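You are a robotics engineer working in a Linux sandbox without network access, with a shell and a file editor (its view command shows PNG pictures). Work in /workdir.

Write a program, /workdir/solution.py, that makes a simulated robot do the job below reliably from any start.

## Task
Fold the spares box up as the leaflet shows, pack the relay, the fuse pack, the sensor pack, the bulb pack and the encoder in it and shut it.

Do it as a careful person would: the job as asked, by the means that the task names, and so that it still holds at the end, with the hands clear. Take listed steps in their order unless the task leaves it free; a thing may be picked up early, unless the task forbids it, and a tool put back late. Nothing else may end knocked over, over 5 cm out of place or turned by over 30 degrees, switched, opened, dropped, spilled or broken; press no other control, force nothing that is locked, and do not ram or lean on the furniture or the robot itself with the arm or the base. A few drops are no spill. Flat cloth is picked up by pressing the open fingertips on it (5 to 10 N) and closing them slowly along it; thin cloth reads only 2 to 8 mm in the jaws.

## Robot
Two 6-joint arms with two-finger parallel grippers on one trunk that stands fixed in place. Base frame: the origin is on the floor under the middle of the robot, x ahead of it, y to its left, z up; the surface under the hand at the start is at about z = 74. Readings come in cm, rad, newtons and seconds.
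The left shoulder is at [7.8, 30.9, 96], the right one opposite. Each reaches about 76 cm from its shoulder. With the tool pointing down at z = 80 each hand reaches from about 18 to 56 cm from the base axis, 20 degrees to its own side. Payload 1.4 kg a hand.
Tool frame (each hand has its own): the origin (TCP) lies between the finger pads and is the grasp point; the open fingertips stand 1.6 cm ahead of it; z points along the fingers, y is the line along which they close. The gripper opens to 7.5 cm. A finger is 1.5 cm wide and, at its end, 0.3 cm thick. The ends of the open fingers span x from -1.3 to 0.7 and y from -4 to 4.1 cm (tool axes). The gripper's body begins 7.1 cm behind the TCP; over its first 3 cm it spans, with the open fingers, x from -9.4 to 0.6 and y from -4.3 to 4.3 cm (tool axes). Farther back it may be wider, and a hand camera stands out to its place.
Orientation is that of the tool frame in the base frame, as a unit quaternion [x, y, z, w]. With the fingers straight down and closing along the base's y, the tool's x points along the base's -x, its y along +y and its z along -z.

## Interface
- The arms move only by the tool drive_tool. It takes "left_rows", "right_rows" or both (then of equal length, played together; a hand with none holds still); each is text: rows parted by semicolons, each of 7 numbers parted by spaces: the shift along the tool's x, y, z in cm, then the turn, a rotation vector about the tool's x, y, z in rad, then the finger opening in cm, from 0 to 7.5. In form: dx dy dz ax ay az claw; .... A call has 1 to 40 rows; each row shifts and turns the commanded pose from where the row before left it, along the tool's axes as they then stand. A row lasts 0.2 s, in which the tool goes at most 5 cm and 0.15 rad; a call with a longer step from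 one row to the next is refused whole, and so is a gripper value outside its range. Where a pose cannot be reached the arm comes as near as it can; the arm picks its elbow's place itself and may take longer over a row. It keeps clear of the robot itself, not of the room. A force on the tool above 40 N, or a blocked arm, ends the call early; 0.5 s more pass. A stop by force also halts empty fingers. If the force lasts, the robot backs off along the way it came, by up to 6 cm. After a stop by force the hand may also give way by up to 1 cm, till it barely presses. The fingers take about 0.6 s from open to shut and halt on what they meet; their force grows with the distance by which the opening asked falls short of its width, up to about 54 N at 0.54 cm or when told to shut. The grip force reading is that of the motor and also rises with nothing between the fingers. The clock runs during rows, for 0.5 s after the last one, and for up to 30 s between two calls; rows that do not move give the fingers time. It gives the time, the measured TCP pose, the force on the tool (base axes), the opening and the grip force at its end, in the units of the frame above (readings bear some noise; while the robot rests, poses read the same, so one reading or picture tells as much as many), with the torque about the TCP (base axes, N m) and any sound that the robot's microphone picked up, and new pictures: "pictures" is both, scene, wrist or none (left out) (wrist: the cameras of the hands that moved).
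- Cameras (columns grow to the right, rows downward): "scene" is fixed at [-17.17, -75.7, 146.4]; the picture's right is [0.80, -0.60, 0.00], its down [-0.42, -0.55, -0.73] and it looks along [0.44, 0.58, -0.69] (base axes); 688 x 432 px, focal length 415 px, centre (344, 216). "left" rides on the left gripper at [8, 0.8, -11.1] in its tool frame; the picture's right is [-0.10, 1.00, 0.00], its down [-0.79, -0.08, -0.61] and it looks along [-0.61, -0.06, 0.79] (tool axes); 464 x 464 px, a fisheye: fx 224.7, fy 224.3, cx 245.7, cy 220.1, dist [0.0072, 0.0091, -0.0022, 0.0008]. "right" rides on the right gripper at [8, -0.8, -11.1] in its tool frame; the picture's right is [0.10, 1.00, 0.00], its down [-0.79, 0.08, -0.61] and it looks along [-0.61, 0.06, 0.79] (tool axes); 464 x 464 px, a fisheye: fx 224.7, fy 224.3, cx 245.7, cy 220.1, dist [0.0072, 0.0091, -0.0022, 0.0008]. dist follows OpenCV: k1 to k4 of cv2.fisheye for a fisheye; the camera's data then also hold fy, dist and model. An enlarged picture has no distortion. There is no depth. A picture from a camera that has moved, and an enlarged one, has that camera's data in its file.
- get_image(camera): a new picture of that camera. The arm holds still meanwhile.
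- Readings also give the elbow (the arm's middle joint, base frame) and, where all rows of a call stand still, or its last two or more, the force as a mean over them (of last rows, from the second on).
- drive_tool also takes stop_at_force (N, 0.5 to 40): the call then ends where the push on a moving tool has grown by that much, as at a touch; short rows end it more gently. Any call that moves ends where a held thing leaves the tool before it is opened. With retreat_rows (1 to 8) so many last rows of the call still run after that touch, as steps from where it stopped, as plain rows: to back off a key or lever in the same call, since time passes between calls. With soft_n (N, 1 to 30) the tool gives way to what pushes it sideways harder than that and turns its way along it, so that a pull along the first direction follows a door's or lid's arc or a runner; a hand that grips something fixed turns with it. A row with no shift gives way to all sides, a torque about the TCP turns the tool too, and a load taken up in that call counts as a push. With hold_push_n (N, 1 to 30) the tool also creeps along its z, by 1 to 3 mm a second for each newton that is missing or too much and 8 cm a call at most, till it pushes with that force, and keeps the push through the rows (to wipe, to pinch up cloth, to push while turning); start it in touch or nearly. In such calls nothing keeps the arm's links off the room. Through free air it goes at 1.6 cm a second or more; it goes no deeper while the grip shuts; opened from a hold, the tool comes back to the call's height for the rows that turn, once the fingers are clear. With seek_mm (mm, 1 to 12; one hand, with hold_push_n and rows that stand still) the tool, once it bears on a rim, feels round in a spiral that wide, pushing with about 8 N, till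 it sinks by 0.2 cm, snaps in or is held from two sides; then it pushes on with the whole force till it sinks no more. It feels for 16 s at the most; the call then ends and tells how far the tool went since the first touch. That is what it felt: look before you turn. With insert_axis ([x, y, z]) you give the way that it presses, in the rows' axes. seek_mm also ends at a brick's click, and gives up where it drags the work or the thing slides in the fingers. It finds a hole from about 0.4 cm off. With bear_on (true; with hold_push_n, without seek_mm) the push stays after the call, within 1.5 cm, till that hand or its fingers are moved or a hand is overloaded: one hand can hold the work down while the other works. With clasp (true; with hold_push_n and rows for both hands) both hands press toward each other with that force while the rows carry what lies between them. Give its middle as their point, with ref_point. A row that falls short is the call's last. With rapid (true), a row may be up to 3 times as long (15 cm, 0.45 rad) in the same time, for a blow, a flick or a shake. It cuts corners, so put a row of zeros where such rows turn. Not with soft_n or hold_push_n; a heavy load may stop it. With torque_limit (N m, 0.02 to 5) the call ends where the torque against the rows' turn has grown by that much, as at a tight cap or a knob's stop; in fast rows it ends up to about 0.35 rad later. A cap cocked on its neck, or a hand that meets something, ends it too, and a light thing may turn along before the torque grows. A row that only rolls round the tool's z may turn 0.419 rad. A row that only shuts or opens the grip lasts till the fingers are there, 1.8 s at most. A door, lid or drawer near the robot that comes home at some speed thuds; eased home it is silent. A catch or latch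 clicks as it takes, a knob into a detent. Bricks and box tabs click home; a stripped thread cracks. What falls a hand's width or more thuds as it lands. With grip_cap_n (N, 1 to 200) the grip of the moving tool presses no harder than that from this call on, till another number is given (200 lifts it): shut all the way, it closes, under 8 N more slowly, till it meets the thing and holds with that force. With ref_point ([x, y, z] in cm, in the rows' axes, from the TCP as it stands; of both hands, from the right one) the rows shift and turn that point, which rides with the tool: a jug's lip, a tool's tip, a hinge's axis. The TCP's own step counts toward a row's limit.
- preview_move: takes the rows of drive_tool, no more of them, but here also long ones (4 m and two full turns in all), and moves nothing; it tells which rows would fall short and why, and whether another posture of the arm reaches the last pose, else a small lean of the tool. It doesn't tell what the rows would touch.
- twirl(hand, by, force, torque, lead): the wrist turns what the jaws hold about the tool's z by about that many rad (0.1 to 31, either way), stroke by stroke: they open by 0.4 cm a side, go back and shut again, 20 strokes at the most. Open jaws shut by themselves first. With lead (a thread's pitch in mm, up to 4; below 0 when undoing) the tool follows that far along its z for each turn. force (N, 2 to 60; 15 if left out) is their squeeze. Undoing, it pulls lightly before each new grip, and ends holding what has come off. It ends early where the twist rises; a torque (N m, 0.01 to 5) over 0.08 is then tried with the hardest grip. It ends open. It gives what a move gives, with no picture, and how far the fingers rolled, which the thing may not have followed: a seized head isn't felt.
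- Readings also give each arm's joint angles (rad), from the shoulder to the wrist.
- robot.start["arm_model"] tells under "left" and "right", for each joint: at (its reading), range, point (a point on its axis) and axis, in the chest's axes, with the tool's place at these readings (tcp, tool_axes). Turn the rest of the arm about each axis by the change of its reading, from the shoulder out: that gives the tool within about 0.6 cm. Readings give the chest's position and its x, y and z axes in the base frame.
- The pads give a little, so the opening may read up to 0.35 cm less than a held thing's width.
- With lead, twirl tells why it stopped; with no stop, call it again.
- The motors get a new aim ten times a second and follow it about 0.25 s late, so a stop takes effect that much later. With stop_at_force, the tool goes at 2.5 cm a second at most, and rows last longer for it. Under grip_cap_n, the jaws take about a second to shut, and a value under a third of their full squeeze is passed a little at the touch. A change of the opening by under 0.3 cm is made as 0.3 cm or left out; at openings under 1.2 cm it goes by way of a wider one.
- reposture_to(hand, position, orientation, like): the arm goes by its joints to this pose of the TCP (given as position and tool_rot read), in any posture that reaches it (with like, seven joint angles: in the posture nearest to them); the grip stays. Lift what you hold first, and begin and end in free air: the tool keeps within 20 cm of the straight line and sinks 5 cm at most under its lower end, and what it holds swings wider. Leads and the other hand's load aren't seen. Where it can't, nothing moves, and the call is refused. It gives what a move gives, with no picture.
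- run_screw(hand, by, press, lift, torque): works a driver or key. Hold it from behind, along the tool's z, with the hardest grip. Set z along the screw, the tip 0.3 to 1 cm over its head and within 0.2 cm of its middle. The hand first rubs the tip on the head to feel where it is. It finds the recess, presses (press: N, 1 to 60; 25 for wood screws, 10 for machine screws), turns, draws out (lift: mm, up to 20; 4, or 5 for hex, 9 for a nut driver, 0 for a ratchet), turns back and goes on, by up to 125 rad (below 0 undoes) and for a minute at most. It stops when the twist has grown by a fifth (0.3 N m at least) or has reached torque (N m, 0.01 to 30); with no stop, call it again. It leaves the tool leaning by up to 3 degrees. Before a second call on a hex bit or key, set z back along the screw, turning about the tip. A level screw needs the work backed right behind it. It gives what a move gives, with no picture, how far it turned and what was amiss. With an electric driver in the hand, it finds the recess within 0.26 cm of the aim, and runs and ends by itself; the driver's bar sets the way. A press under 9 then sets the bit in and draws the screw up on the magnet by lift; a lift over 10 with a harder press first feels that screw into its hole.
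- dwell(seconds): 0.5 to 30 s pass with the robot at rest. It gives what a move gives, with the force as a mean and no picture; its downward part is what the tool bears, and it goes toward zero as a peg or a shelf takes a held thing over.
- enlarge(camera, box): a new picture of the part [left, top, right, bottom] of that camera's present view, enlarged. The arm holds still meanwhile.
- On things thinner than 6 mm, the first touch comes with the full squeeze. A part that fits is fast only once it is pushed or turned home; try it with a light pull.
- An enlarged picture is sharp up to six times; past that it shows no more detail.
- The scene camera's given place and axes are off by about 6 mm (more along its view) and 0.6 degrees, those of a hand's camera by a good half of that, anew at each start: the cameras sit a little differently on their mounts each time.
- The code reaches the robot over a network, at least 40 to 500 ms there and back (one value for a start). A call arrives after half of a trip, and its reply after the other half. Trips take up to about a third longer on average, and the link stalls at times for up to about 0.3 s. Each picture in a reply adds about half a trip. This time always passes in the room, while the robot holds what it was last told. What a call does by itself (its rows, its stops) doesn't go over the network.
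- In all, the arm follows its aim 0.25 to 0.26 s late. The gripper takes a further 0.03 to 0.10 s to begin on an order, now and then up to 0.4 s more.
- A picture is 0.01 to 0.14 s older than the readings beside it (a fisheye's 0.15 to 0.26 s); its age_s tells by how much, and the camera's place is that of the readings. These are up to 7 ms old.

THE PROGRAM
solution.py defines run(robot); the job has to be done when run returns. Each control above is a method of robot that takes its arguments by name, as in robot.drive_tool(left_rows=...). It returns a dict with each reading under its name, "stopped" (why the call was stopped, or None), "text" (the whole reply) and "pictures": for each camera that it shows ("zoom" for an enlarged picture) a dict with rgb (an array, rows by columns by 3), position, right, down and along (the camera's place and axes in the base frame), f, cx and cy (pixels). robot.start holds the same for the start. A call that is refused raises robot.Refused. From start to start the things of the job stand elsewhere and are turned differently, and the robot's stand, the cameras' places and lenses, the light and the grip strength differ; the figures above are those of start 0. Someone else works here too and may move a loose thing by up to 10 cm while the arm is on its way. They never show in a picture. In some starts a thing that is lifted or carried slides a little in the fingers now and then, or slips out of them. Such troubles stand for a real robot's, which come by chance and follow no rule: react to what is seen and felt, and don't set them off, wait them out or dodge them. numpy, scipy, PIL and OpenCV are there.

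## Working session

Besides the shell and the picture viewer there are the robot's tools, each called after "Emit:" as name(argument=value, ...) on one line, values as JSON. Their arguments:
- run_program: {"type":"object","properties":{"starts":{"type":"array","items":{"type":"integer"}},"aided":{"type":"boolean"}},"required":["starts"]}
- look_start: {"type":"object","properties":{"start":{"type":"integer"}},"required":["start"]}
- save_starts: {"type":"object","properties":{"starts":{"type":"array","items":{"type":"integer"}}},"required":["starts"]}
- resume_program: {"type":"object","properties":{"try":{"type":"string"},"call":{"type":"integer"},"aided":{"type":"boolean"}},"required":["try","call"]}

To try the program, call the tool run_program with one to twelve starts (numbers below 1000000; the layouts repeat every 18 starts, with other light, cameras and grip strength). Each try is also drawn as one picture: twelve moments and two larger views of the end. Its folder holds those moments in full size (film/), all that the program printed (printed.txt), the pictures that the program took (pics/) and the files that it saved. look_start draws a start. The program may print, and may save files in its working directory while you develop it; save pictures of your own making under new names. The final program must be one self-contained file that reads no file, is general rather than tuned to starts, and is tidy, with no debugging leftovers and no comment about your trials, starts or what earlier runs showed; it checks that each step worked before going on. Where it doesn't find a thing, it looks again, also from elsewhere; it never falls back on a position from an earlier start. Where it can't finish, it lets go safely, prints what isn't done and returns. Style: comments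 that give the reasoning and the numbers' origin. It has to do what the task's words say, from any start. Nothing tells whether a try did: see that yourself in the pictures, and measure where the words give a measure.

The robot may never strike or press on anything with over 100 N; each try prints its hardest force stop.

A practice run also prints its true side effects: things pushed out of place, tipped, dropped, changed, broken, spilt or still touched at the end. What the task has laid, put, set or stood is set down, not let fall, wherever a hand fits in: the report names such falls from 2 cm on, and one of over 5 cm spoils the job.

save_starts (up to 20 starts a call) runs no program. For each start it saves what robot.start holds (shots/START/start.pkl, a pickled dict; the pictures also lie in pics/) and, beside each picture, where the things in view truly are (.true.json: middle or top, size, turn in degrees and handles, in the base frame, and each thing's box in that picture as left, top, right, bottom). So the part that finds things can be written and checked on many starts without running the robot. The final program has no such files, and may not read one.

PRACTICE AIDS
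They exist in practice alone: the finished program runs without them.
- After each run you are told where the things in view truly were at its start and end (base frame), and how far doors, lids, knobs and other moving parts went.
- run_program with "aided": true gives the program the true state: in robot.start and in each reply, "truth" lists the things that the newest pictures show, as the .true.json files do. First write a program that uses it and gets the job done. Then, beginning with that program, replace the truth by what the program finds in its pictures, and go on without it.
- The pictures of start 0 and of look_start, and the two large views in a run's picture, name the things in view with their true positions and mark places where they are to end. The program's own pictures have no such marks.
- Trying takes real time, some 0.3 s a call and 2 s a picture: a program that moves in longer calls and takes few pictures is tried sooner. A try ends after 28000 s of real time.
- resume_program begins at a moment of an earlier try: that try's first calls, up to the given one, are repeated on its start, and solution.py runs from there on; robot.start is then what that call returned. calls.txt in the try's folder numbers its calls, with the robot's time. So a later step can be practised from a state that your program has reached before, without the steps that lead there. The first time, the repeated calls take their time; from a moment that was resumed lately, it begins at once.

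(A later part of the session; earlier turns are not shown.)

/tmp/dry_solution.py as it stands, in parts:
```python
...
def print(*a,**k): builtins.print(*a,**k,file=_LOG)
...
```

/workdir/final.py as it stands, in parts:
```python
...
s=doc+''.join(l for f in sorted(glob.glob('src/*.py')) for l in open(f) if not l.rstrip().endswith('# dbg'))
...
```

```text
Trying again, since the left wing is not between the fingers.
Trying again, since the lid's flap does not go in.

start 106: the program ran to its end; ended at 1556 s after 724 calls; force stops 1, the hardest at 40 N; side effects: none; picture: runs/059_start106/film.png
truly, at the start (base frame, cm): spares box middle [44.1, -20.2, 74.1], turned 150.0 degrees; relay middle [42.6, 9.9, 75.1], turned 27.0 degrees; spares box inside top [44.0, -20.4, 74.3], turned 150.0 degrees; fuse pack middle [34.7, 4.4, 74.9], turned 15.0 degrees; sensor pack middle [67.3, -12.5, 75.1], turned -4.0 degrees; bulb pack middle [52.0, 2.5, 75.0], turned 77.0 degrees; encoder middle [58.9, 3.8, 75.2], turned 70.0 degrees; spares box right back ear middle [28.4, -23.4, 74.1], turned to 0.0 degrees (shut 90.0, open 0.0); spares box right side middle [33.6, -14.2, 74.1], turned to 0.0 degrees (shut 90.0, open 0.0); spares box back wall middle [38.8, -29.4, 74.1], turned to -0.0 degrees (shut 90.0, open 0.0); processor fan middle [40.1, 16.0, 74.7], turned -90.0 degrees; spares box right lid wing middle [24.1, -32.9, 74.1], turned to 0.0 degrees (shut 90.0, open 0.0); spares box right front ear middle [39.0, -4.9, 74.1], turned to -0.0 degrees (shut 90.0, open 0.0); spares box lid middle [33.8, -38.1, 74.1], turned to 0.0 degrees (shut 90.0, open 0.0); spares box front wall middle [49.4, -11.1, 74.1], turned to -0.0 degrees (shut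 90.0, open 0.0); heat sink middle [40.1, 27.0, 75.5], turned -90.0 degrees
truly, at the end (base frame, cm): spares box middle [39.9, -5.7, 74.1], turned -165.0 degrees; relay middle [40.8, -10.7, 75.4], turned -77.0 degrees; spares box inside top [39.9, -5.8, 74.3], turned -165.0 degrees; fuse pack middle [36.0, -11.3, 75.2], turned 104.0 degrees; sensor pack middle [34.4, -4.6, 75.4], turned 102.0 degrees; bulb pack middle [38.6, -2.8, 75.3], turned 106.0 degrees; encoder middle [43.3, -0.6, 75.5], turned 131.0 degrees; heat sink middle [40.1, 27.0, 75.5], turned -90.0 degrees; test plate middle [51.6, 47.5, 75.5], turned -90.0 degrees; red memory module middle [50.4, 24.2, 76.4], turned -90.0 degrees; processor fan middle [40.1, 16.0, 74.7], turned -90.0 degrees; red memory module middle [54.4, 24.2, 76.4], turned -90.0 degrees; yellow power module middle [58.4, 24.2, 76.6], turned 0.0 degrees
truly, parts that move: spares box right back ear turns from 90 (shut) to 0 (open) degrees: 0 at the start, -0.3 to 149.5 on the way, 93.6 at the end; spares box right side turns from 90 (shut) to 0 (open) degrees: 0 at the start, 0 to 133.2 on the way, 89.6 at the end; spares box back wall turns from 90 (shut) to 0 (open) degrees: -0 at the start, -1.2 to 20.5 on the way, 19.9 at the end; spares box right lid wing turns from 90 (shut) to 0 (open) degrees: 0 at the start, 0 to 146.7 on the way, 87.8 at the end; spares box right front ear turns from 90 (shut) to 0 (open) degrees: -0 at the start, -0.1 to 139.6 on the way, 89.6 at the end; spares box lid turns from 90 (shut) to 0 (open) degrees: 0 at the start, -1 to 93 on the way, 91.9 at the end; spares box front wall turns from 90 (shut) to 0 (open) degrees: -0 at the start, -0.2 to 90.6 on the way, 89.4 at the end; spares box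 wall top turns from 90 (shut) to 0 (open) degrees: -0 at the start, -0 to 98.5 on the way, 89.7 at the end
Trying again, since the right side does not stay up.
Trying again, since the fuse pack is not in the fingers.
Trying again, since the encoder does not lie in the box.
Trying again, since a finger has landed on the encoder.

start 107: the program ran to its end; ended at 1522 s after 690 calls; force stops 3, the hardest at 40 N; side effects: none; picture: runs/059_start107/film.png
truly, at the start (base frame, cm): spares box middle [39.9, -12.5, 74.1], turned 154.0 degrees; relay middle [29.3, 21.8, 75.1], turned 90.0 degrees; spares box inside top [39.8, -12.7, 74.3], turned 154.0 degrees; fuse pack middle [22.9, 12.3, 74.9], turned 36.0 degrees; sensor pack middle [33.9, 12.2, 75.1], turned 84.0 degrees; bulb pack middle [66.1, 18.2, 75.0], turned -96.0 degrees; encoder middle [55.9, 17.6, 75.2], turned 4.0 degrees; processor middle [41.1, 28.2, 76.0], turned -90.0 degrees; processor fan middle [30.1, 31.0, 74.7], turned -90.0 degrees; coin cell middle [47.1, 28.2, 76.0], turned -90.0 degrees; red memory module middle [40.4, 39.2, 76.4], turned -90.0 degrees; red memory module middle [44.4, 39.2, 76.4], turned -90.0 degrees; purple licence dongle middle [52.8, 28.2, 76.9], turned -90.0 degrees; parts holder middle [46.6, 36.0, 75.3], turned -90.0 degrees; yellow power module middle [48.4, 39.2, 76.6], turned 0.0 degrees; heat sink middle [30.1, 42.0, 75.5], turned -90.0 degrees
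truly, at the end (base frame, cm): spares box middle [39.9, -4.3, 74.1], turned 179.0 degrees; red memory module middle [40.4, 39.2, 76.4], turned -90.0 degrees; red memory module middle [44.4, 39.2, 76.4], turned -90.0 degrees; yellow power module middle [48.4, 39.2, 76.6], turned 0.0 degrees; processor middle [41.1, 28.2, 76.0], turned -90.0 degrees; blue graphics card middle [52.4, 39.2, 77.7], turned 180.0 degrees; parts holder middle [46.6, 36.0, 75.3], turned -90.0 degrees; coin cell middle [47.1, 28.2, 76.0], turned -90.0 degrees; test plate middle [41.6, 62.5, 75.5], turned -90.0 degrees; purple licence dongle middle [52.8, 28.2, 76.9], turned -90.0 degrees
truly, parts that move: spares box right side turns from 90 (shut) to 0 (open) degrees: 0 at the start, 0 to 137.6 on the way, 89.5 at the end; spares box right back ear turns from 90 (shut) to 0 (open) degrees: 0 at the start, -6.4 to 154.9 on the way, 89.4 at the end; spares box right front ear turns from 90 (shut) to 0 (open) degrees: -0 at the start, -6.5 to 168.7 on the way, 89.6 at the end; spares box back wall turns from 90 (shut) to 0 (open) degrees: -0 at the start, -1.1 to 87.3 on the way, 87.3 at the end; spares box right lid wing turns from 90 (shut) to 0 (open) degrees: 0 at the start, 0 to 145.2 on the way, 87.7 at the end; spares box left back ear turns from 90 (shut) to 0 (open) degrees: 0 at the start, -8 to 148.5 on the way, 87.4 at the end; spares box left side turns from 90 (shut) to 0 (open) degrees: 0 at the start, 0 to 138.4 on the way, 88.7 at the end; spares box lid turns from 90 (shut) to 0 (open) degrees: 0 at the start, -0.7 to 92 on the way, 91.6 at the end
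Trying again, since the front wall springs open.
Trying again, since a finger has landed on the encoder.

start 108: the program ran to its end; ended at 2168 s after 950 calls; force stops 10, the hardest at 45 N; side effects: none; picture: runs/059_start108/film.png
truly, at the start (base frame, cm): spares box middle [30.9, -22.0, 74.1], turned 152.0 degrees; relay middle [21.5, 12.7, 75.1], turned -153.0 degrees; spares box inside top [30.8, -22.2, 74.3], turned 152.0 degrees; fuse pack middle [32.7, 5.1, 74.9], turned -112.0 degrees; sensor pack middle [61.0, 5.4, 75.1], turned 59.0 degrees; bulb pack middle [43.4, 2.6, 75.0], turned -113.0 degrees; encoder middle [25.8, 3.2, 75.2], turned -147.0 degrees; spares box front wall middle [35.9, -12.7, 74.1], turned to -0.0 degrees (shut 90.0, open 0.0); spares box wall top middle [37.2, -10.3, 74.1], turned to -0.0 degrees (shut 90.0, open 0.0); spares box inner wall middle [38.5, -7.9, 74.1], turned to -0.0 degrees (shut 90.0, open 0.0); spares box left front ear middle [46.6, -18.3, 74.1], turned to -0.0 degrees (shut 90.0, open 0.0); spares box left side middle [41.5, -27.8, 74.1], turned to 0.0 degrees (shut 90.0, open 0.0); spares box right front ear middle [25.4, -6.9, 74.1], turned to -0.0 degrees (shut 90.0, open 0.0); spares box right side middle [20.3, -16.3, 74.1], turned to 0.0 degrees (shut 90.0, open 0.0); spares box back wall middle [25.9, -31.3, 74.1], turned to -0.0 degrees (shut 90.0, open 0.0); spares box left back ear middle [36.5, -37.0, 74.1], turned to 0.0 degrees (shut 90.0, open 0.0)
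truly, at the end (base frame, cm): spares box middle [36.8, -14.0, 74.1], turned -162.0 degrees; relay middle [42.9, -17.4, 75.4], turned 108.0 degrees; spares box inside top [36.9, -14.2, 74.3], turned -162.0 degrees; fuse pack middle [35.3, -10.2, 75.2], turned -73.0 degrees; sensor pack middle [31.5, -13.8, 75.4], turned 109.0 degrees; bulb pack middle [32.5, -19.6, 75.3], turned -72.0 degrees; encoder middle [38.1, -19.4, 75.5], turned 20.0 degrees; red memory module middle [35.4, 29.2, 76.4], turned -90.0 degrees; heat sink middle [25.1, 32.0, 75.5], turned -90.0 degrees; red memory module middle [39.4, 29.2, 76.4], turned -90.0 degrees; test plate middle [36.6, 52.5, 75.5], turned -90.0 degrees; yellow power module middle [43.4, 29.2, 76.6], turned 0.0 degrees; parts holder middle [41.6, 26.0, 75.3], turned -90.0 degrees; processor fan middle [25.1, 21.0, 74.7], turned -90.0 degrees; processor middle [36.1, 18.2, 76.0], turned -90.0 degrees; coin cell middle [42.1, 18.2, 76.0], turned -90.0 degrees
truly, parts that move: spares box front wall turns from 90 (shut) to 0 (open) degrees: -0 at the start, -0.2 to 91 on the way, 89.4 at the end; spares box wall top turns from 90 (shut) to 0 (open) degrees: -0 at the start, -0.1 to 97.9 on the way, 83.9 at the end; spares box inner wall turns from 90 (shut) to 0 (open) degrees: -0 at the start, -1.2 to 109.8 on the way, 95.2 at the end; spares box left front ear turns from 90 (shut) to 0 (open) degrees: -0 at the start, -2.2 to 150.7 on the way, 89.6 at the end; spares box left side turns from 90 (shut) to 0 (open) degrees: 0 at the start, 0 to 135.5 on the way, 88.9 at the end; spares box right front ear turns from 90 (shut) to 0 (open) degrees: -0 at the start, -10.6 to 157.8 on the way, 89.6 at the end; spares box right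 side turns from 90 (shut) to 0 (open) degrees: 0 at the start, 0 to 139.6 on the way, 89.5 at the end; spares box back wall turns from 90 (shut) to 0 (open) degrees: -0 at the start, -1.8 to 44.4 on the way, 38.4 at the end
Trying again, since the top does not stay up.
Trying again, since the left hand was stopped at the front.
Trying again, since the right wing does not stay up.
Trying again, since the right wing does not stay up.
Trying again, since a finger has landed on the fuse pack.
Trying again, since the lid's wings do not go in.

start 109: the program ran to its end; ended at 1508 s after 703 calls; force stops 2, the hardest at 40 N; side effects: none; picture: runs/059_start109/film.png
truly, at the start (base frame, cm): spares box middle [40.8, -22.2, 74.1], turned -155.0 degrees; relay middle [37.3, 10.0, 75.1], turned 3.0 degrees; spares box inside top [40.9, -22.4, 74.3], turned -155.0 degrees; fuse pack middle [26.8, 10.7, 74.9], turned -119.0 degrees; sensor pack middle [33.6, 2.3, 75.1], turned 0.0 degrees; bulb pack middle [52.1, 8.0, 75.0], turned -111.0 degrees; encoder middle [51.3, 0.8, 75.2], turned -63.0 degrees; processor middle [41.1, 18.2, 76.0], turned -90.0 degrees; processor fan middle [30.1, 21.0, 74.7], turned -90.0 degrees; coin cell middle [47.1, 18.2, 76.0], turned -90.0 degrees; spares box wall top middle [35.2, -10.1, 74.1], turned to -0.0 degrees (shut 90.0, open 0.0); spares box front wall middle [36.3, -12.6, 74.1], turned to -0.0 degrees (shut 90.0, open 0.0); spares box right front ear middle [25.3, -17.6, 74.1], turned to -0.0 degrees (shut 90.0, open 0.0); spares box inner wall middle [34.0, -7.7, 74.1], turned to 0.0 degrees (shut 90.0, open 0.0); purple licence dongle middle [52.8, 18.2, 76.9], turned -90.0 degrees; spares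 box right side middle [29.8, -27.3, 74.1], turned to 0.0 degrees (shut 90.0, open 0.0)
truly, at the end (base frame, cm): spares box middle [37.4, -18.1, 74.1], turned 179.0 degrees; relay middle [31.9, -23.8, 75.4], turned -91.0 degrees; spares box inside top [37.4, -18.3, 74.3], turned 179.0 degrees; fuse pack middle [36.8, -22.3, 75.2], turned -93.0 degrees; sensor pack middle [32.2, -16.0, 75.4], turned -89.0 degrees; bulb pack middle [37.2, -15.5, 75.3], turned -92.0 degrees; encoder middle [41.5, -23.2, 75.5], turned -31.0 degrees; heat sink middle [30.1, 32.0, 75.5], turned -90.0 degrees; red memory module middle [40.4, 29.2, 76.4], turned -90.0 degrees; test plate middle [41.6, 52.5, 75.5], turned -90.0 degrees; red memory module middle [44.4, 29.2, 76.4], turned -90.0 degrees; yellow power module middle [48.4, 29.2, 76.6], turned 0.0 degrees; processor fan middle [30.1, 21.0, 74.7], turned -90.0 degrees; blue graphics card middle [52.4, 29.2, 77.7], turned 180.0 degrees; parts holder middle [46.6, 26.0, 75.3], turned -90.0 degrees; processor middle [41.1, 18.2, 76.0], turned -90.0 degrees
truly, parts that move: spares box wall top turns from 90 (shut) to 0 (open) degrees: -0 at the start, -0 to 97.6 on the way, 82.1 at the end; spares box front wall turns from 90 (shut) to 0 (open) degrees: -0 at the start, -0.2 to 91.1 on the way, 89.5 at the end; spares box right front ear turns from 90 (shut) to 0 (open) degrees: -0 at the start, -0 to 138.6 on the way, 89.6 at the end; spares box inner wall turns from 90 (shut) to 0 (open) degrees: 0 at the start, 0 to 109.3 on the way, 97 at the end; spares box right side turns from 90 (shut) to 0 (open) degrees: 0 at the start, 0 to 132.5 on the way, 89.6 at the end; spares box left front ear turns from 90 (shut) to 0 (open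) degrees: -0 at the start, -3.7 to 141.4 on the way, 89.6 at the end; spares box left side turns from 90 (shut) to 0 (open) degrees: 0 at the start, 0 to 136.3 on the way, 90.4 at the end; spares box right back ear turns from 90 (shut) to 0 (open) degrees: 0 at the start, 0 to 151.3 on the way, 89.4 at the end

start 110: the program ran to its end; ended at 2030 s after 906 calls; force stops 0; side effects: none; picture: runs/059_start110/film.png
truly, at the start (base frame, cm): spares box middle [48.9, -5.0, 74.1], turned -155.0 degrees; relay middle [61.0, 15.3, 75.1], turned -69.0 degrees; spares box inside top [49.0, -5.1, 74.3], turned -155.0 degrees; fuse pack middle [47.3, 19.6, 74.9], turned 100.0 degrees; sensor pack middle [38.9, 18.8, 75.1], turned 166.0 degrees; bulb pack middle [55.1, 25.4, 75.0], turned -80.0 degrees; encoder middle [74.9, 15.1, 75.2], turned -122.0 degrees; spares box right side middle [37.9, -10.0, 74.1], turned to 0.0 degrees (shut 90.0, open 0.0); spares box right front ear middle [33.5, -0.2, 74.1], turned to -0.0 degrees (shut 90.0, open 0.0); spares box right back ear middle [42.3, -19.5, 74.1], turned to 0.0 degrees (shut 90.0, open 0.0); spares box front wall middle [44.5, 4.7, 74.1], turned to -0.0 degrees (shut 90.0, open 0.0); processor fan middle [45.1, 36.0, 74.7], turned -90.0 degrees; spares box wall top middle [43.4, 7.2, 74.1], turned to -0.0 degrees (shut 90.0, open 0.0); spares box inner wall middle [42.3, 9.6, 74.1], turned to 0.0 degrees (shut 90.0, open 0.0); spares box back wall middle [53.3, -14.6, 74.1], turned to -0.0 degrees (shut 90.0, open 0.0); spares box right lid wing middle [47.6, -28.6, 74.1], turned to 0.0 degrees (shut 90.0, open 0.0)
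truly, at the end (base frame, cm): spares box middle [47.5, -5.0, 74.1], turned 169.0 degrees; heat sink middle [45.1, 47.0, 75.5], turned -90.0 degrees; processor fan middle [45.1, 36.0, 74.7], turned -90.0 degrees; red memory module middle [55.4, 44.2, 76.4], turned -90.0 degrees; processor middle [56.1, 33.2, 76.0], turned -90.0 degrees; red memory module middle [59.4, 44.2, 76.4], turned -90.0 degrees; yellow power module middle [63.4, 44.2, 76.6], turned 0.0 degrees; parts holder middle [61.6, 41.0, 75.3], turned -90.0 degrees
truly, parts that move: spares box right side turns from 90 (shut) to 0 (open) degrees: 0 at the start, 0 to 140.8 on the way, 89.5 at the end; spares box right front ear turns from 90 (shut) to 0 (open) degrees: -0 at the start, -13.1 to 157.6 on the way, 89.6 at the end; spares box right back ear turns from 90 (shut) to 0 (open) degrees: 0 at the start, -13.1 to 148.7 on the way, 89.4 at the end; spares box front wall turns from 90 (shut) to 0 (open) degrees: -0 at the start, -0.3 to 90.9 on the way, 89.4 at the end; spares box wall top turns from 90 (shut) to 0 (open) degrees: -0 at the start, -0 to 98.4 on the way, 82.9 at the end; spares box inner wall turns from 90 (shut) to 0 (open) degrees: 0 at the start, 0 to 108.9 on the way, 96.2 at the end; spares box back wall turns from 90 (shut) to 0 (open) degrees: -0 at the start, -1.2 to 19.2 on the way, 18.4 at the end; spares box right lid wing turns from 90 (shut) to 0 (open) degrees: 0 at the start, -1.8 to 148.3 on the way, 88.1 at the end
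Trying again, since the relay has been moved.
Trying again, since the right wing does not stay up.
Trying again, since the right wing does not stay up.
Trying again, since the right wing does not stay up.
Trying again, since the sensor pack is not in the fingers.
Trying again, since the encoder does not come along.
Trying again, since the encoder has been moved.

start 111: the program ran to its end; ended at 1565 s after 704 calls; force stops 0; side effects: none; picture: runs/059_start111/film.png
truly, at the start (base frame, cm): spares box middle [39.9, -5.3, 74.1], turned 159.0 degrees; relay middle [31.7, 17.0, 75.1], turned 62.0 degrees; spares box inside top [39.8, -5.5, 74.3], turned 159.0 degrees; fuse pack middle [42.0, 24.6, 74.9], turned 57.0 degrees; sensor pack middle [50.2, 22.0, 75.1], turned 42.0 degrees; bulb pack middle [31.6, 27.1, 75.0], turned 131.0 degrees; encoder middle [67.1, 23.1, 75.2], turned -4.0 degrees; processor fan middle [35.1, 36.0, 74.7], turned -90.0 degrees; spares box right side middle [28.6, -1.1, 74.1], turned to 0.0 degrees (shut 90.0, open 0.0); processor middle [46.1, 33.2, 76.0], turned -90.0 degrees; spares box right back ear middle [24.9, -11.0, 74.1], turned to 0.0 degrees (shut 90.0, open 0.0); red memory module middle [45.4, 44.2, 76.4], turned -90.0 degrees; heat sink middle [35.1, 47.0, 75.5], turned -90.0 degrees; spares box right front ear middle [32.3, 8.9, 74.1], turned to -0.0 degrees (shut 90.0, open 0.0); coin cell middle [52.1, 33.2, 76.0], turned -90.0 degrees; red memory module middle [49.4, 44.2, 76.4], turned -90.0 degrees
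truly, at the end (base frame, cm): spares box middle [36.1, -9.7, 74.1], turned -175.0 degrees; relay middle [36.1, -14.8, 75.4], turned 93.0 degrees; spares box inside top [36.1, -9.9, 74.3], turned -175.0 degrees; fuse pack middle [35.4, -5.8, 75.2], turned -84.0 degrees; sensor pack middle [30.5, -7.6, 75.4], turned -85.0 degrees; bulb pack middle [40.5, -6.0, 75.3], turned 95.0 degrees; encoder middle [31.4, -14.6, 75.5], turned -88.0 degrees; heat sink middle [35.1, 47.0, 75.5], turned -90.0 degrees; processor fan middle [35.1, 36.0, 74.7], turned -90.0 degrees; red memory module middle [45.4, 44.2, 76.4], turned -90.0 degrees; processor middle [46.1, 33.2, 76.0], turned -90.0 degrees; red memory module middle [49.4, 44.2, 76.4], turned -90.0 degrees; yellow power module middle [53.4, 44.2, 76.6], turned 0.0 degrees; parts holder middle [51.6, 41.0, 75.3], turned -90.0 degrees; blue graphics card middle [57.4, 44.2, 77.7], turned 180.0 degrees; purple licence dongle middle [57.8, 33.2, 76.9], turned -90.0 degrees
truly, parts that move: spares box right side turns from 90 (shut) to 0 (open) degrees: 0 at the start, 0 to 139 on the way, 89.5 at the end; spares box right back ear turns from 90 (shut) to 0 (open) degrees: 0 at the start, -8.5 to 151.3 on the way, 89.4 at the end; spares box right front ear turns from 90 (shut) to 0 (open) degrees: -0 at the start, -8.5 to 166.2 on the way, 89.6 at the end; spares box back wall turns from 90 (shut) to 0 (open) degrees: -0 at the start, -1.1 to 50.6 on the way, 20.3 at the end; spares box front wall turns from 90 (shut) to 0 (open) degrees: -0 at the start, -9 to 90.6 on the way, 89.5 at the end; spares box right lid wing turns from 90 (shut) to 0 (open) degrees: 0 at the start, 0 to 149.7 on the way, 87.9 at the end; spares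 box wall top turns from 90 (shut) to 0 (open) degrees: -0 at the start, -0.1 to 97.1 on the way, 80 at the end; spares box lid turns from 90 (shut) to 0 (open) degrees: -0 at the start, -0.6 to 92.3 on the way, 92.3 at the end
Trying again, since the left hand was stopped at the right front ear.
Trying again, since the relay is not in the fingers.
```

```bash
cd /workdir; ls runs/059_start103 runs/059_start103/film; ls runs/059_start103/pics | wc -l; tail -5 runs/059_start103/calls.txt | cut -c1-250
```

```text
runs/059_start103:
calls.txt
film
film.png
pics
printed.txt
solution.py

runs/059_start103/film:
00_0s.png
01_29s.png
02_85s.png
03_128s.png
04_218s.png
05_309s.png
06_486s.png
07_677s.png
08_834s.png
09_976s.png
10_1201s.png
11_1345s.png
180
687 1335.7 s drive_tool
688 1336.5 s reposture_to
689 1341.5 s drive_tool
690 1342.4 s reposture_to
691 1344.6 s drive_tool
```

View /workdir/runs/059_start103/film.png

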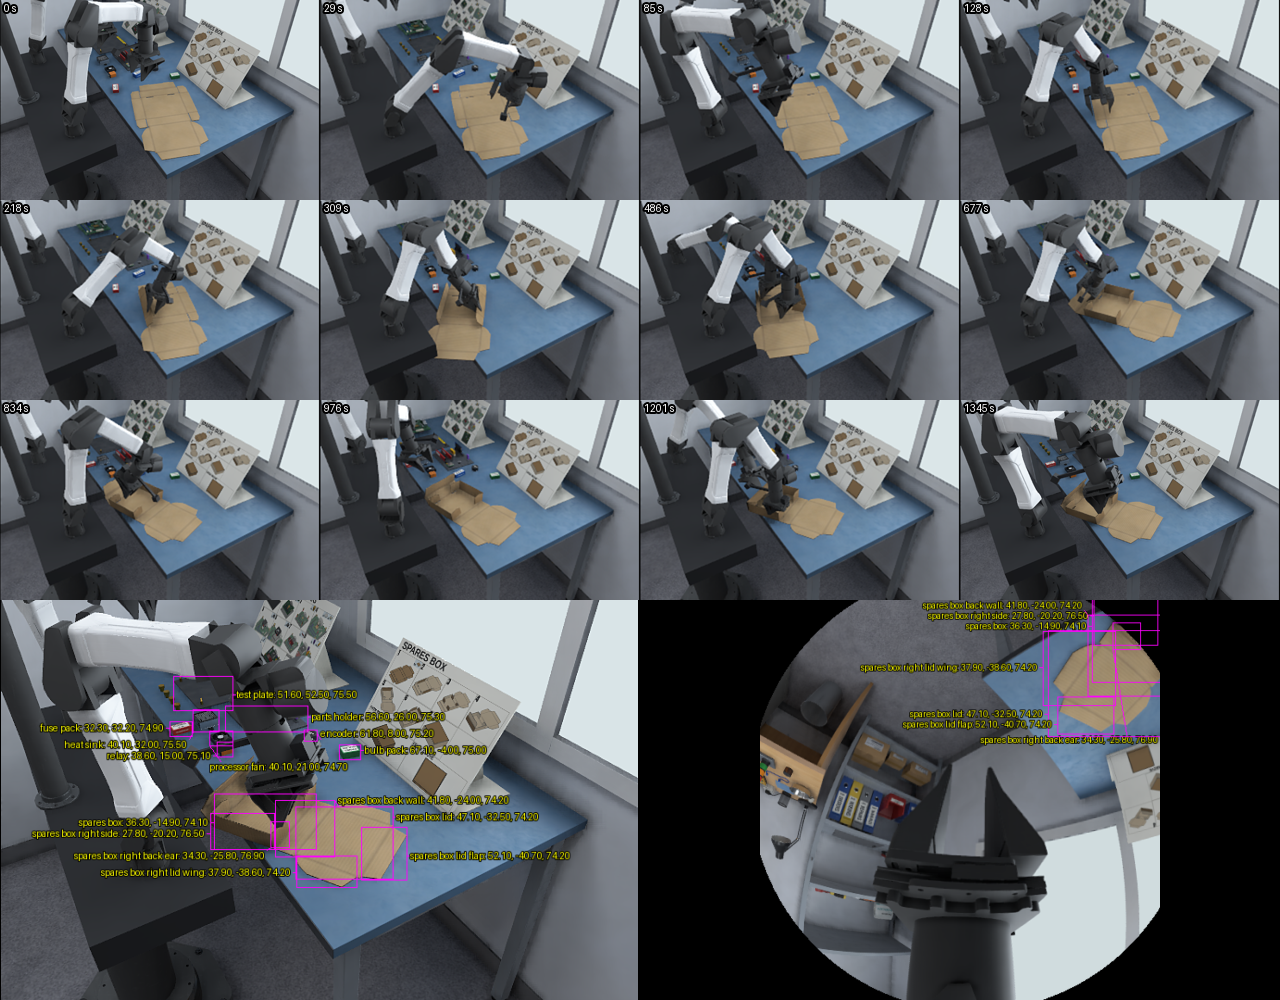

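View /workdir/runs/059_start104/film.png

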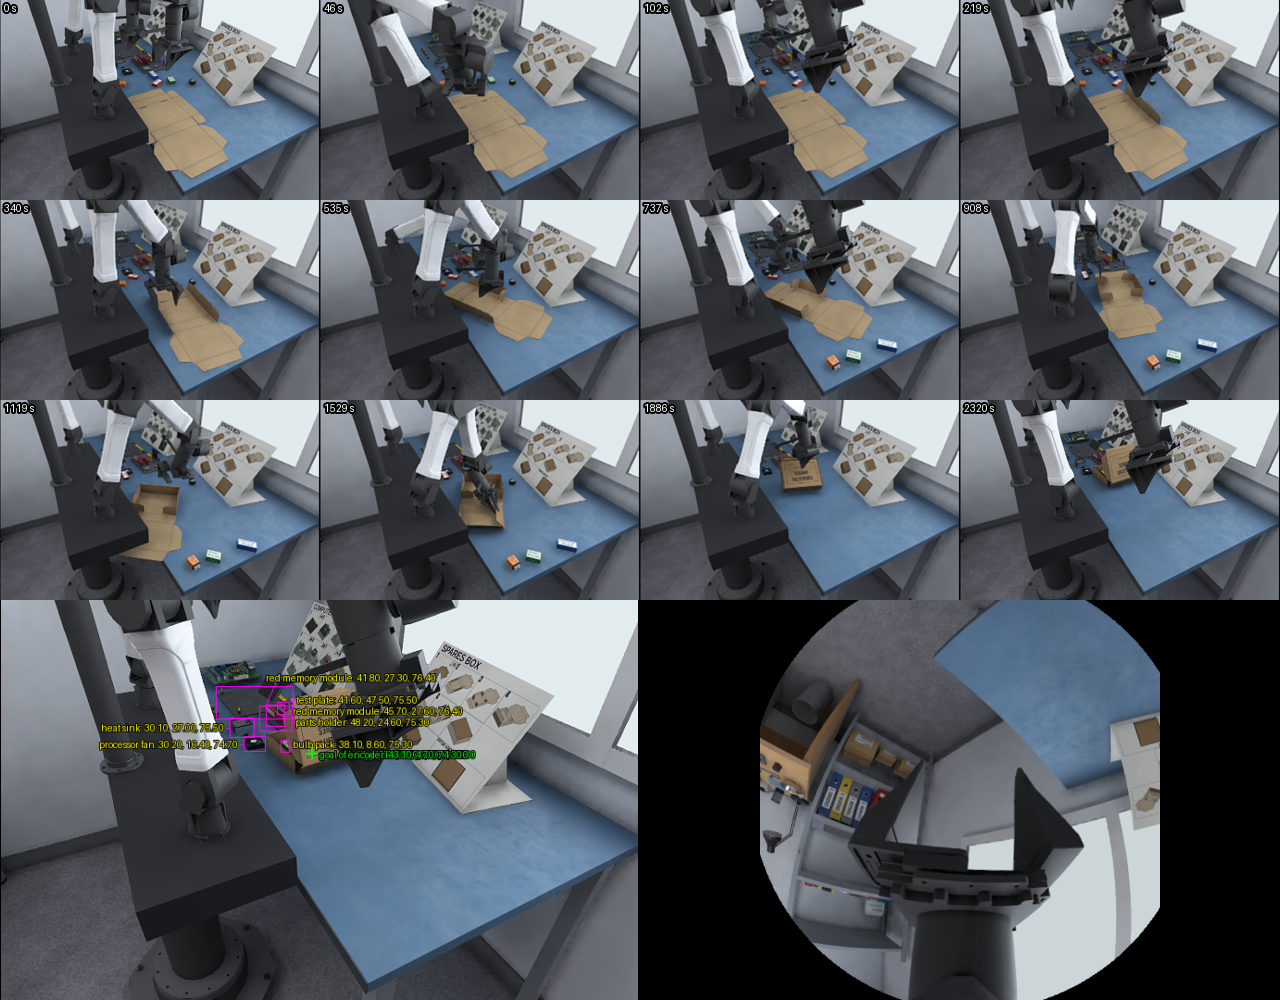

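View /workdir/runs/059_start105/film.png

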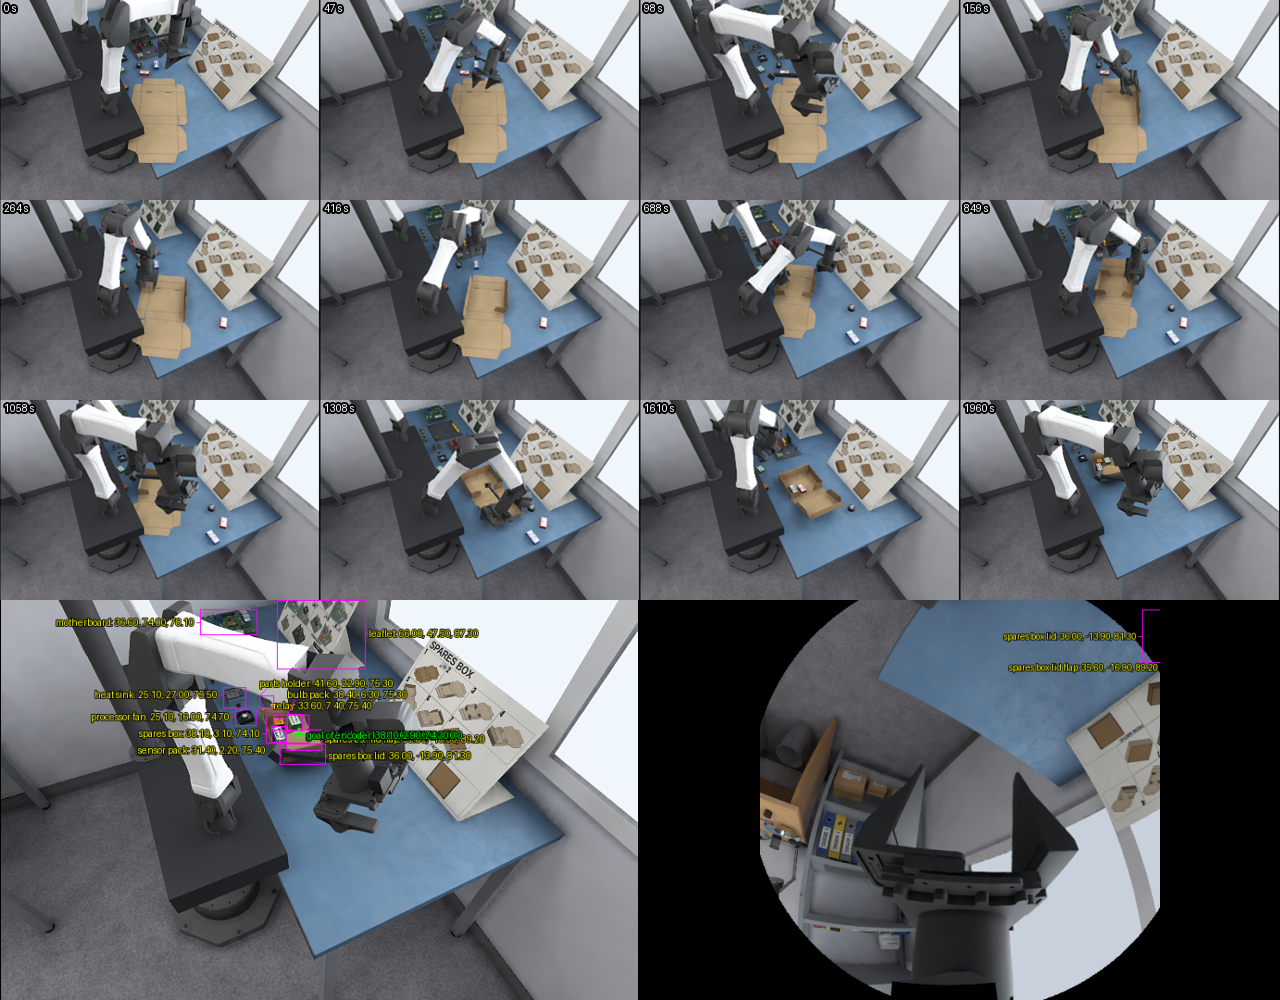

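```bash
cd /workdir; ls runs/059_start105/pics | tail -70 | grep png | tr '\n' ' '; echo; cat runs/059_start105/pics/$(ls runs/059_start105/pics | grep json | tail -1); echo; cat > /tmp/sheet.py <<'EOF'
import sys,glob,cv2,numpy as np,os
run,a,b=sys.argv[1],int(sys.argv[2]),int(sys.argv[3]);cols=int(sys.argv[4]) if len(sys.argv)>4 else 5;size=int(sys.argv[5]) if len(sys.argv)>5 else 330
fs=[f for f in sorted(glob.glob(f'/workdir/runs/{run}/pics/*.png'),key=lambda f:int(os.path.basename(f).split('_')[0])) if a<=int(os.path.basename(f).split('_')[0])<=b]
ims=[]
for f in fs:
    im=cv2.resize(cv2.imread(f),(size,size),interpolation=cv2.INTER_AREA);cv2.putText(im,os.path.basename(f)[:-4],(4,18),0,.6,(0,255,255),2);ims.append(im)
while len(ims)%cols: ims.append(0*ims[0])
cv2.imwrite('/tmp/sheet_%s.png'%run[-3:],np.vstack([np.hstack(ims[i:i+cols]) for i in range(0,len(ims),cols)]));print(len(fs))
EOF
tail -150 runs/059_start105/calls.txt | awk '{printf "%s:%s:%s ", $1,$2,substr($4,1,3)}'; echo; ls runs/059_start104/pics | grep png | sort -n | tail -60 | tr '\n' ' '; echo;  ls runs/059_start103/pics | grep png | sort -n | tail -60 | tr '\n' ' '
```

```text
795_right.png 797_right.png 804_right.png 806_right.png 808_right.png 815_right.png 817_right.png 819_right.png 827_right.png 829_right.png 831_right.png 839_right.png 846_right.png 850_left.png 857_left.png 859_left.png 866_left.png 873_left.png 876_left.png 889_left.png 891_left.png 898_left.png 905_left.png 909_left.png 914_right.png 932_right.png 936_left.png 938_left.png 947_left.png 949_left.png 959_right.png 968_right.png 980_left.png 986_right.png 998_right.png 
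{"position": [27.43, -1.95, 93.36], "right": [0.1151, 0.9526, 0.2816], "down": [0.2442, -0.3018, 0.9216], "along": [0.9629, -0.0373, -0.2673], "f": 224.7, "cx": 245.7, "cy": 220.1, "fy": 224.3, "dist": [0.0072, 0.0091, -0.0022, 0.0008], "model": "fisheye", "age_s": 0.238}
814:1699.0:dri 815:1700.2:dri 816:1702.2:dri 817:1703.5:dri 818:1704.9:dri 819:1705.9:dri 820:1706.7:dri 821:1707.9:dri 822:1709.7:dri 823:1711.0:dri 824:1712.0:dri 825:1712.8:dri 826:1715.7:dri 827:1716.5:dri 828:1717.8:dri 829:1718.6:dri 830:1719.8:dri 831:1722.8:dri 832:1724.1:dri 833:1726.8:dri 834:1727.5:dri 835:1728.9:dri 836:1729.7:dri 837:1730.9:dri 838:1732.2:dri 839:1733.6:dri 840:1734.6:dri 841:1735.4:dri 842:1737.3:dri 843:1740.6:dri 844:1743.2:dri 845:1744.0:dri 846:1745.4:dri 847:1746.2:dri 848:1746.9:dri 849:1748.9:dri 850:1749.7:dri 851:1751.3:dri 852:1752.3:dri 853:1753.4:dri 854:1758.6:dri 855:1760.0:dri 856:1761.2:dri 857:1762.0:dri 858:1762.8:dri 859:1763.5:dri 860:1764.3:dri 861:1765.1:dri 862:1765.9:dri 863:1766.9:dri 864:1768.2:dri 865:1770.6:dri 866:1773.9:dri 867:1776.5:dri 868:1777.3:dri 869:1787.3:dri 870:1792.0:dri 871:1792.7:dri 872:1800.0:dri 873:1800.8:dri 874:1807.7:dri 875:1808.7:dri 876:1809.4:dri 877:1811.2:dri 878:1812.2:dri 879:1813.6:dri 880:1816.0:dri 881:1819.3:dri 882:1820.1:dri 883:1825.7:dri 884:1826.5:dri 885:1827.8:dri 886:1828.6:dri 887:1829.4:dri 888:1831.2:dri 889:1832.8:dri 890:1834.6:dri 891:1835.7:dri 892:1839.9:dri 893:1843.8:dri 894:1844.6:dri 895:1846.0:dri 896:1846.8:dri 897:1847.8:dri 898:1849.6:dri 899:1850.5:dri 900:1851.9:dri 901:1853.1:dri 902:1856.1:dri 903:1856.9:dri 904:1858.3:dri 905:1859.1:dri 906:1859.9:dri 907:1861.6:dri 908:1862.6:dri 909:1864.0:dri 910:1865.2:dri 911:1867.1:dri 912:1872.2:dri 913:1875.2:dri 914:1877.1:dri 915:1877.9:dri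 916:1879.5:dri 917:1880.2:dri 918:1881.0:dri 919:1883.0:dri 920:1883.8:dri 921:1885.4:dri 922:1886.2:dri 923:1887.0:dri 924:1888.0:dri 925:1889.2:dri 926:1893.5:dri 927:1895.0:dri 928:1895.8:dri 929:1897.4:dri 930:1898.4:dri 931:1901.0:dri 932:1901.8:dri 933:1904.5:dri 934:1905.3:dri 935:1906.1:dri 936:1906.9:dri 937:1907.7:dri 938:1908.5:dri 939:1909.2:dri 940:1910.0:dri 941:1913.6:dri 942:1914.5:dri 943:1915.2:dri 944:1916.0:dri 945:1918.6:dri 946:1919.4:dri 947:1920.2:dri 948:1923.0:dri 949:1924.8:dri 950:1926.7:dri 951:1928.7:dri 952:1930.5:dri 953:1932.5:dri 954:1935.5:dri 955:1937.2:dri 956:1939.2:dri 957:1940.2:dri 958:1941.4:dri 959:1943.2:dri 960:1947.1:dri 961:1950.3:dri 962:1951.0:dri 963:1960.2:dri 
766_right.png 770_left.png 776_right.png 792_left.png 794_left.png 805_left.png 808_right.png 816_right.png 823_right.png 825_right.png 834_right.png 841_right.png 843_right.png 850_right.png 858_right.png 860_right.png 868_right.png 875_right.png 877_right.png 886_right.png 893_right.png 898_left.png 903_right.png 915_right.png 918_right.png 922_right.png 941_right.png 947_left.png 951_left.png 956_right.png 965_right.png 973_right.png 979_left.png 982_right.png 994_left.png 999_right.png 1009_right.png 1017_right.png 1023_left.png 1025_left.png 1034_right.png 1052_right.png 1057_left.png 1062_right.png 1072_right.png 1080_right.png 1085_right.png 1088_left.png 1098_right.png 1109_left.png 1115_right.png 1125_right.png 1133_right.png 1138_right.png 1141_left.png 1149_left.png 1160_left.png 1164_right.png 1173_right.png 1181_right.png 
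122_right.png 134_right.png 148_right.png 159_right.png 162_right.png 164_right.png 170_left.png 174_right.png 190_right.png 193_left.png 208_left.png 212_right.png 221_right.png 227_right.png 230_left.png 246_right.png 248_right.png 259_right.png 263_right.png 267_left.png 282_right.png 287_left.png 290_right.png 304_right.png 307_right.png 315_right.png 317_right.png 328_right.png 339_right.png 341_right.png 350_right.png 359_right.png 368_right.png 378_right.png 383_left.png 424_right.png 426_right.png 434_right.png 438_left.png 479_right.png 482_right.png 487_left.png 526_right.png 529_right.png 535_left.png 572_right.png 574_right.png 593_right.png 596_right.png 601_left.png 637_right.png 640_right.png 645_left.png 680_right.png 682_right.png 689_right.png 693_left.png 718_right.png 721_right.png 726_left.png 
```

```bash
cd /workdir; python3 /tmp/sheet.py 059_start105 876 1000 4 400; python3 /tmp/sheet.py 059_start104 898 1100 5 330; python3 /tmp/sheet.py 059_start103 304 540 4 400
```

```text
17
28
22
```

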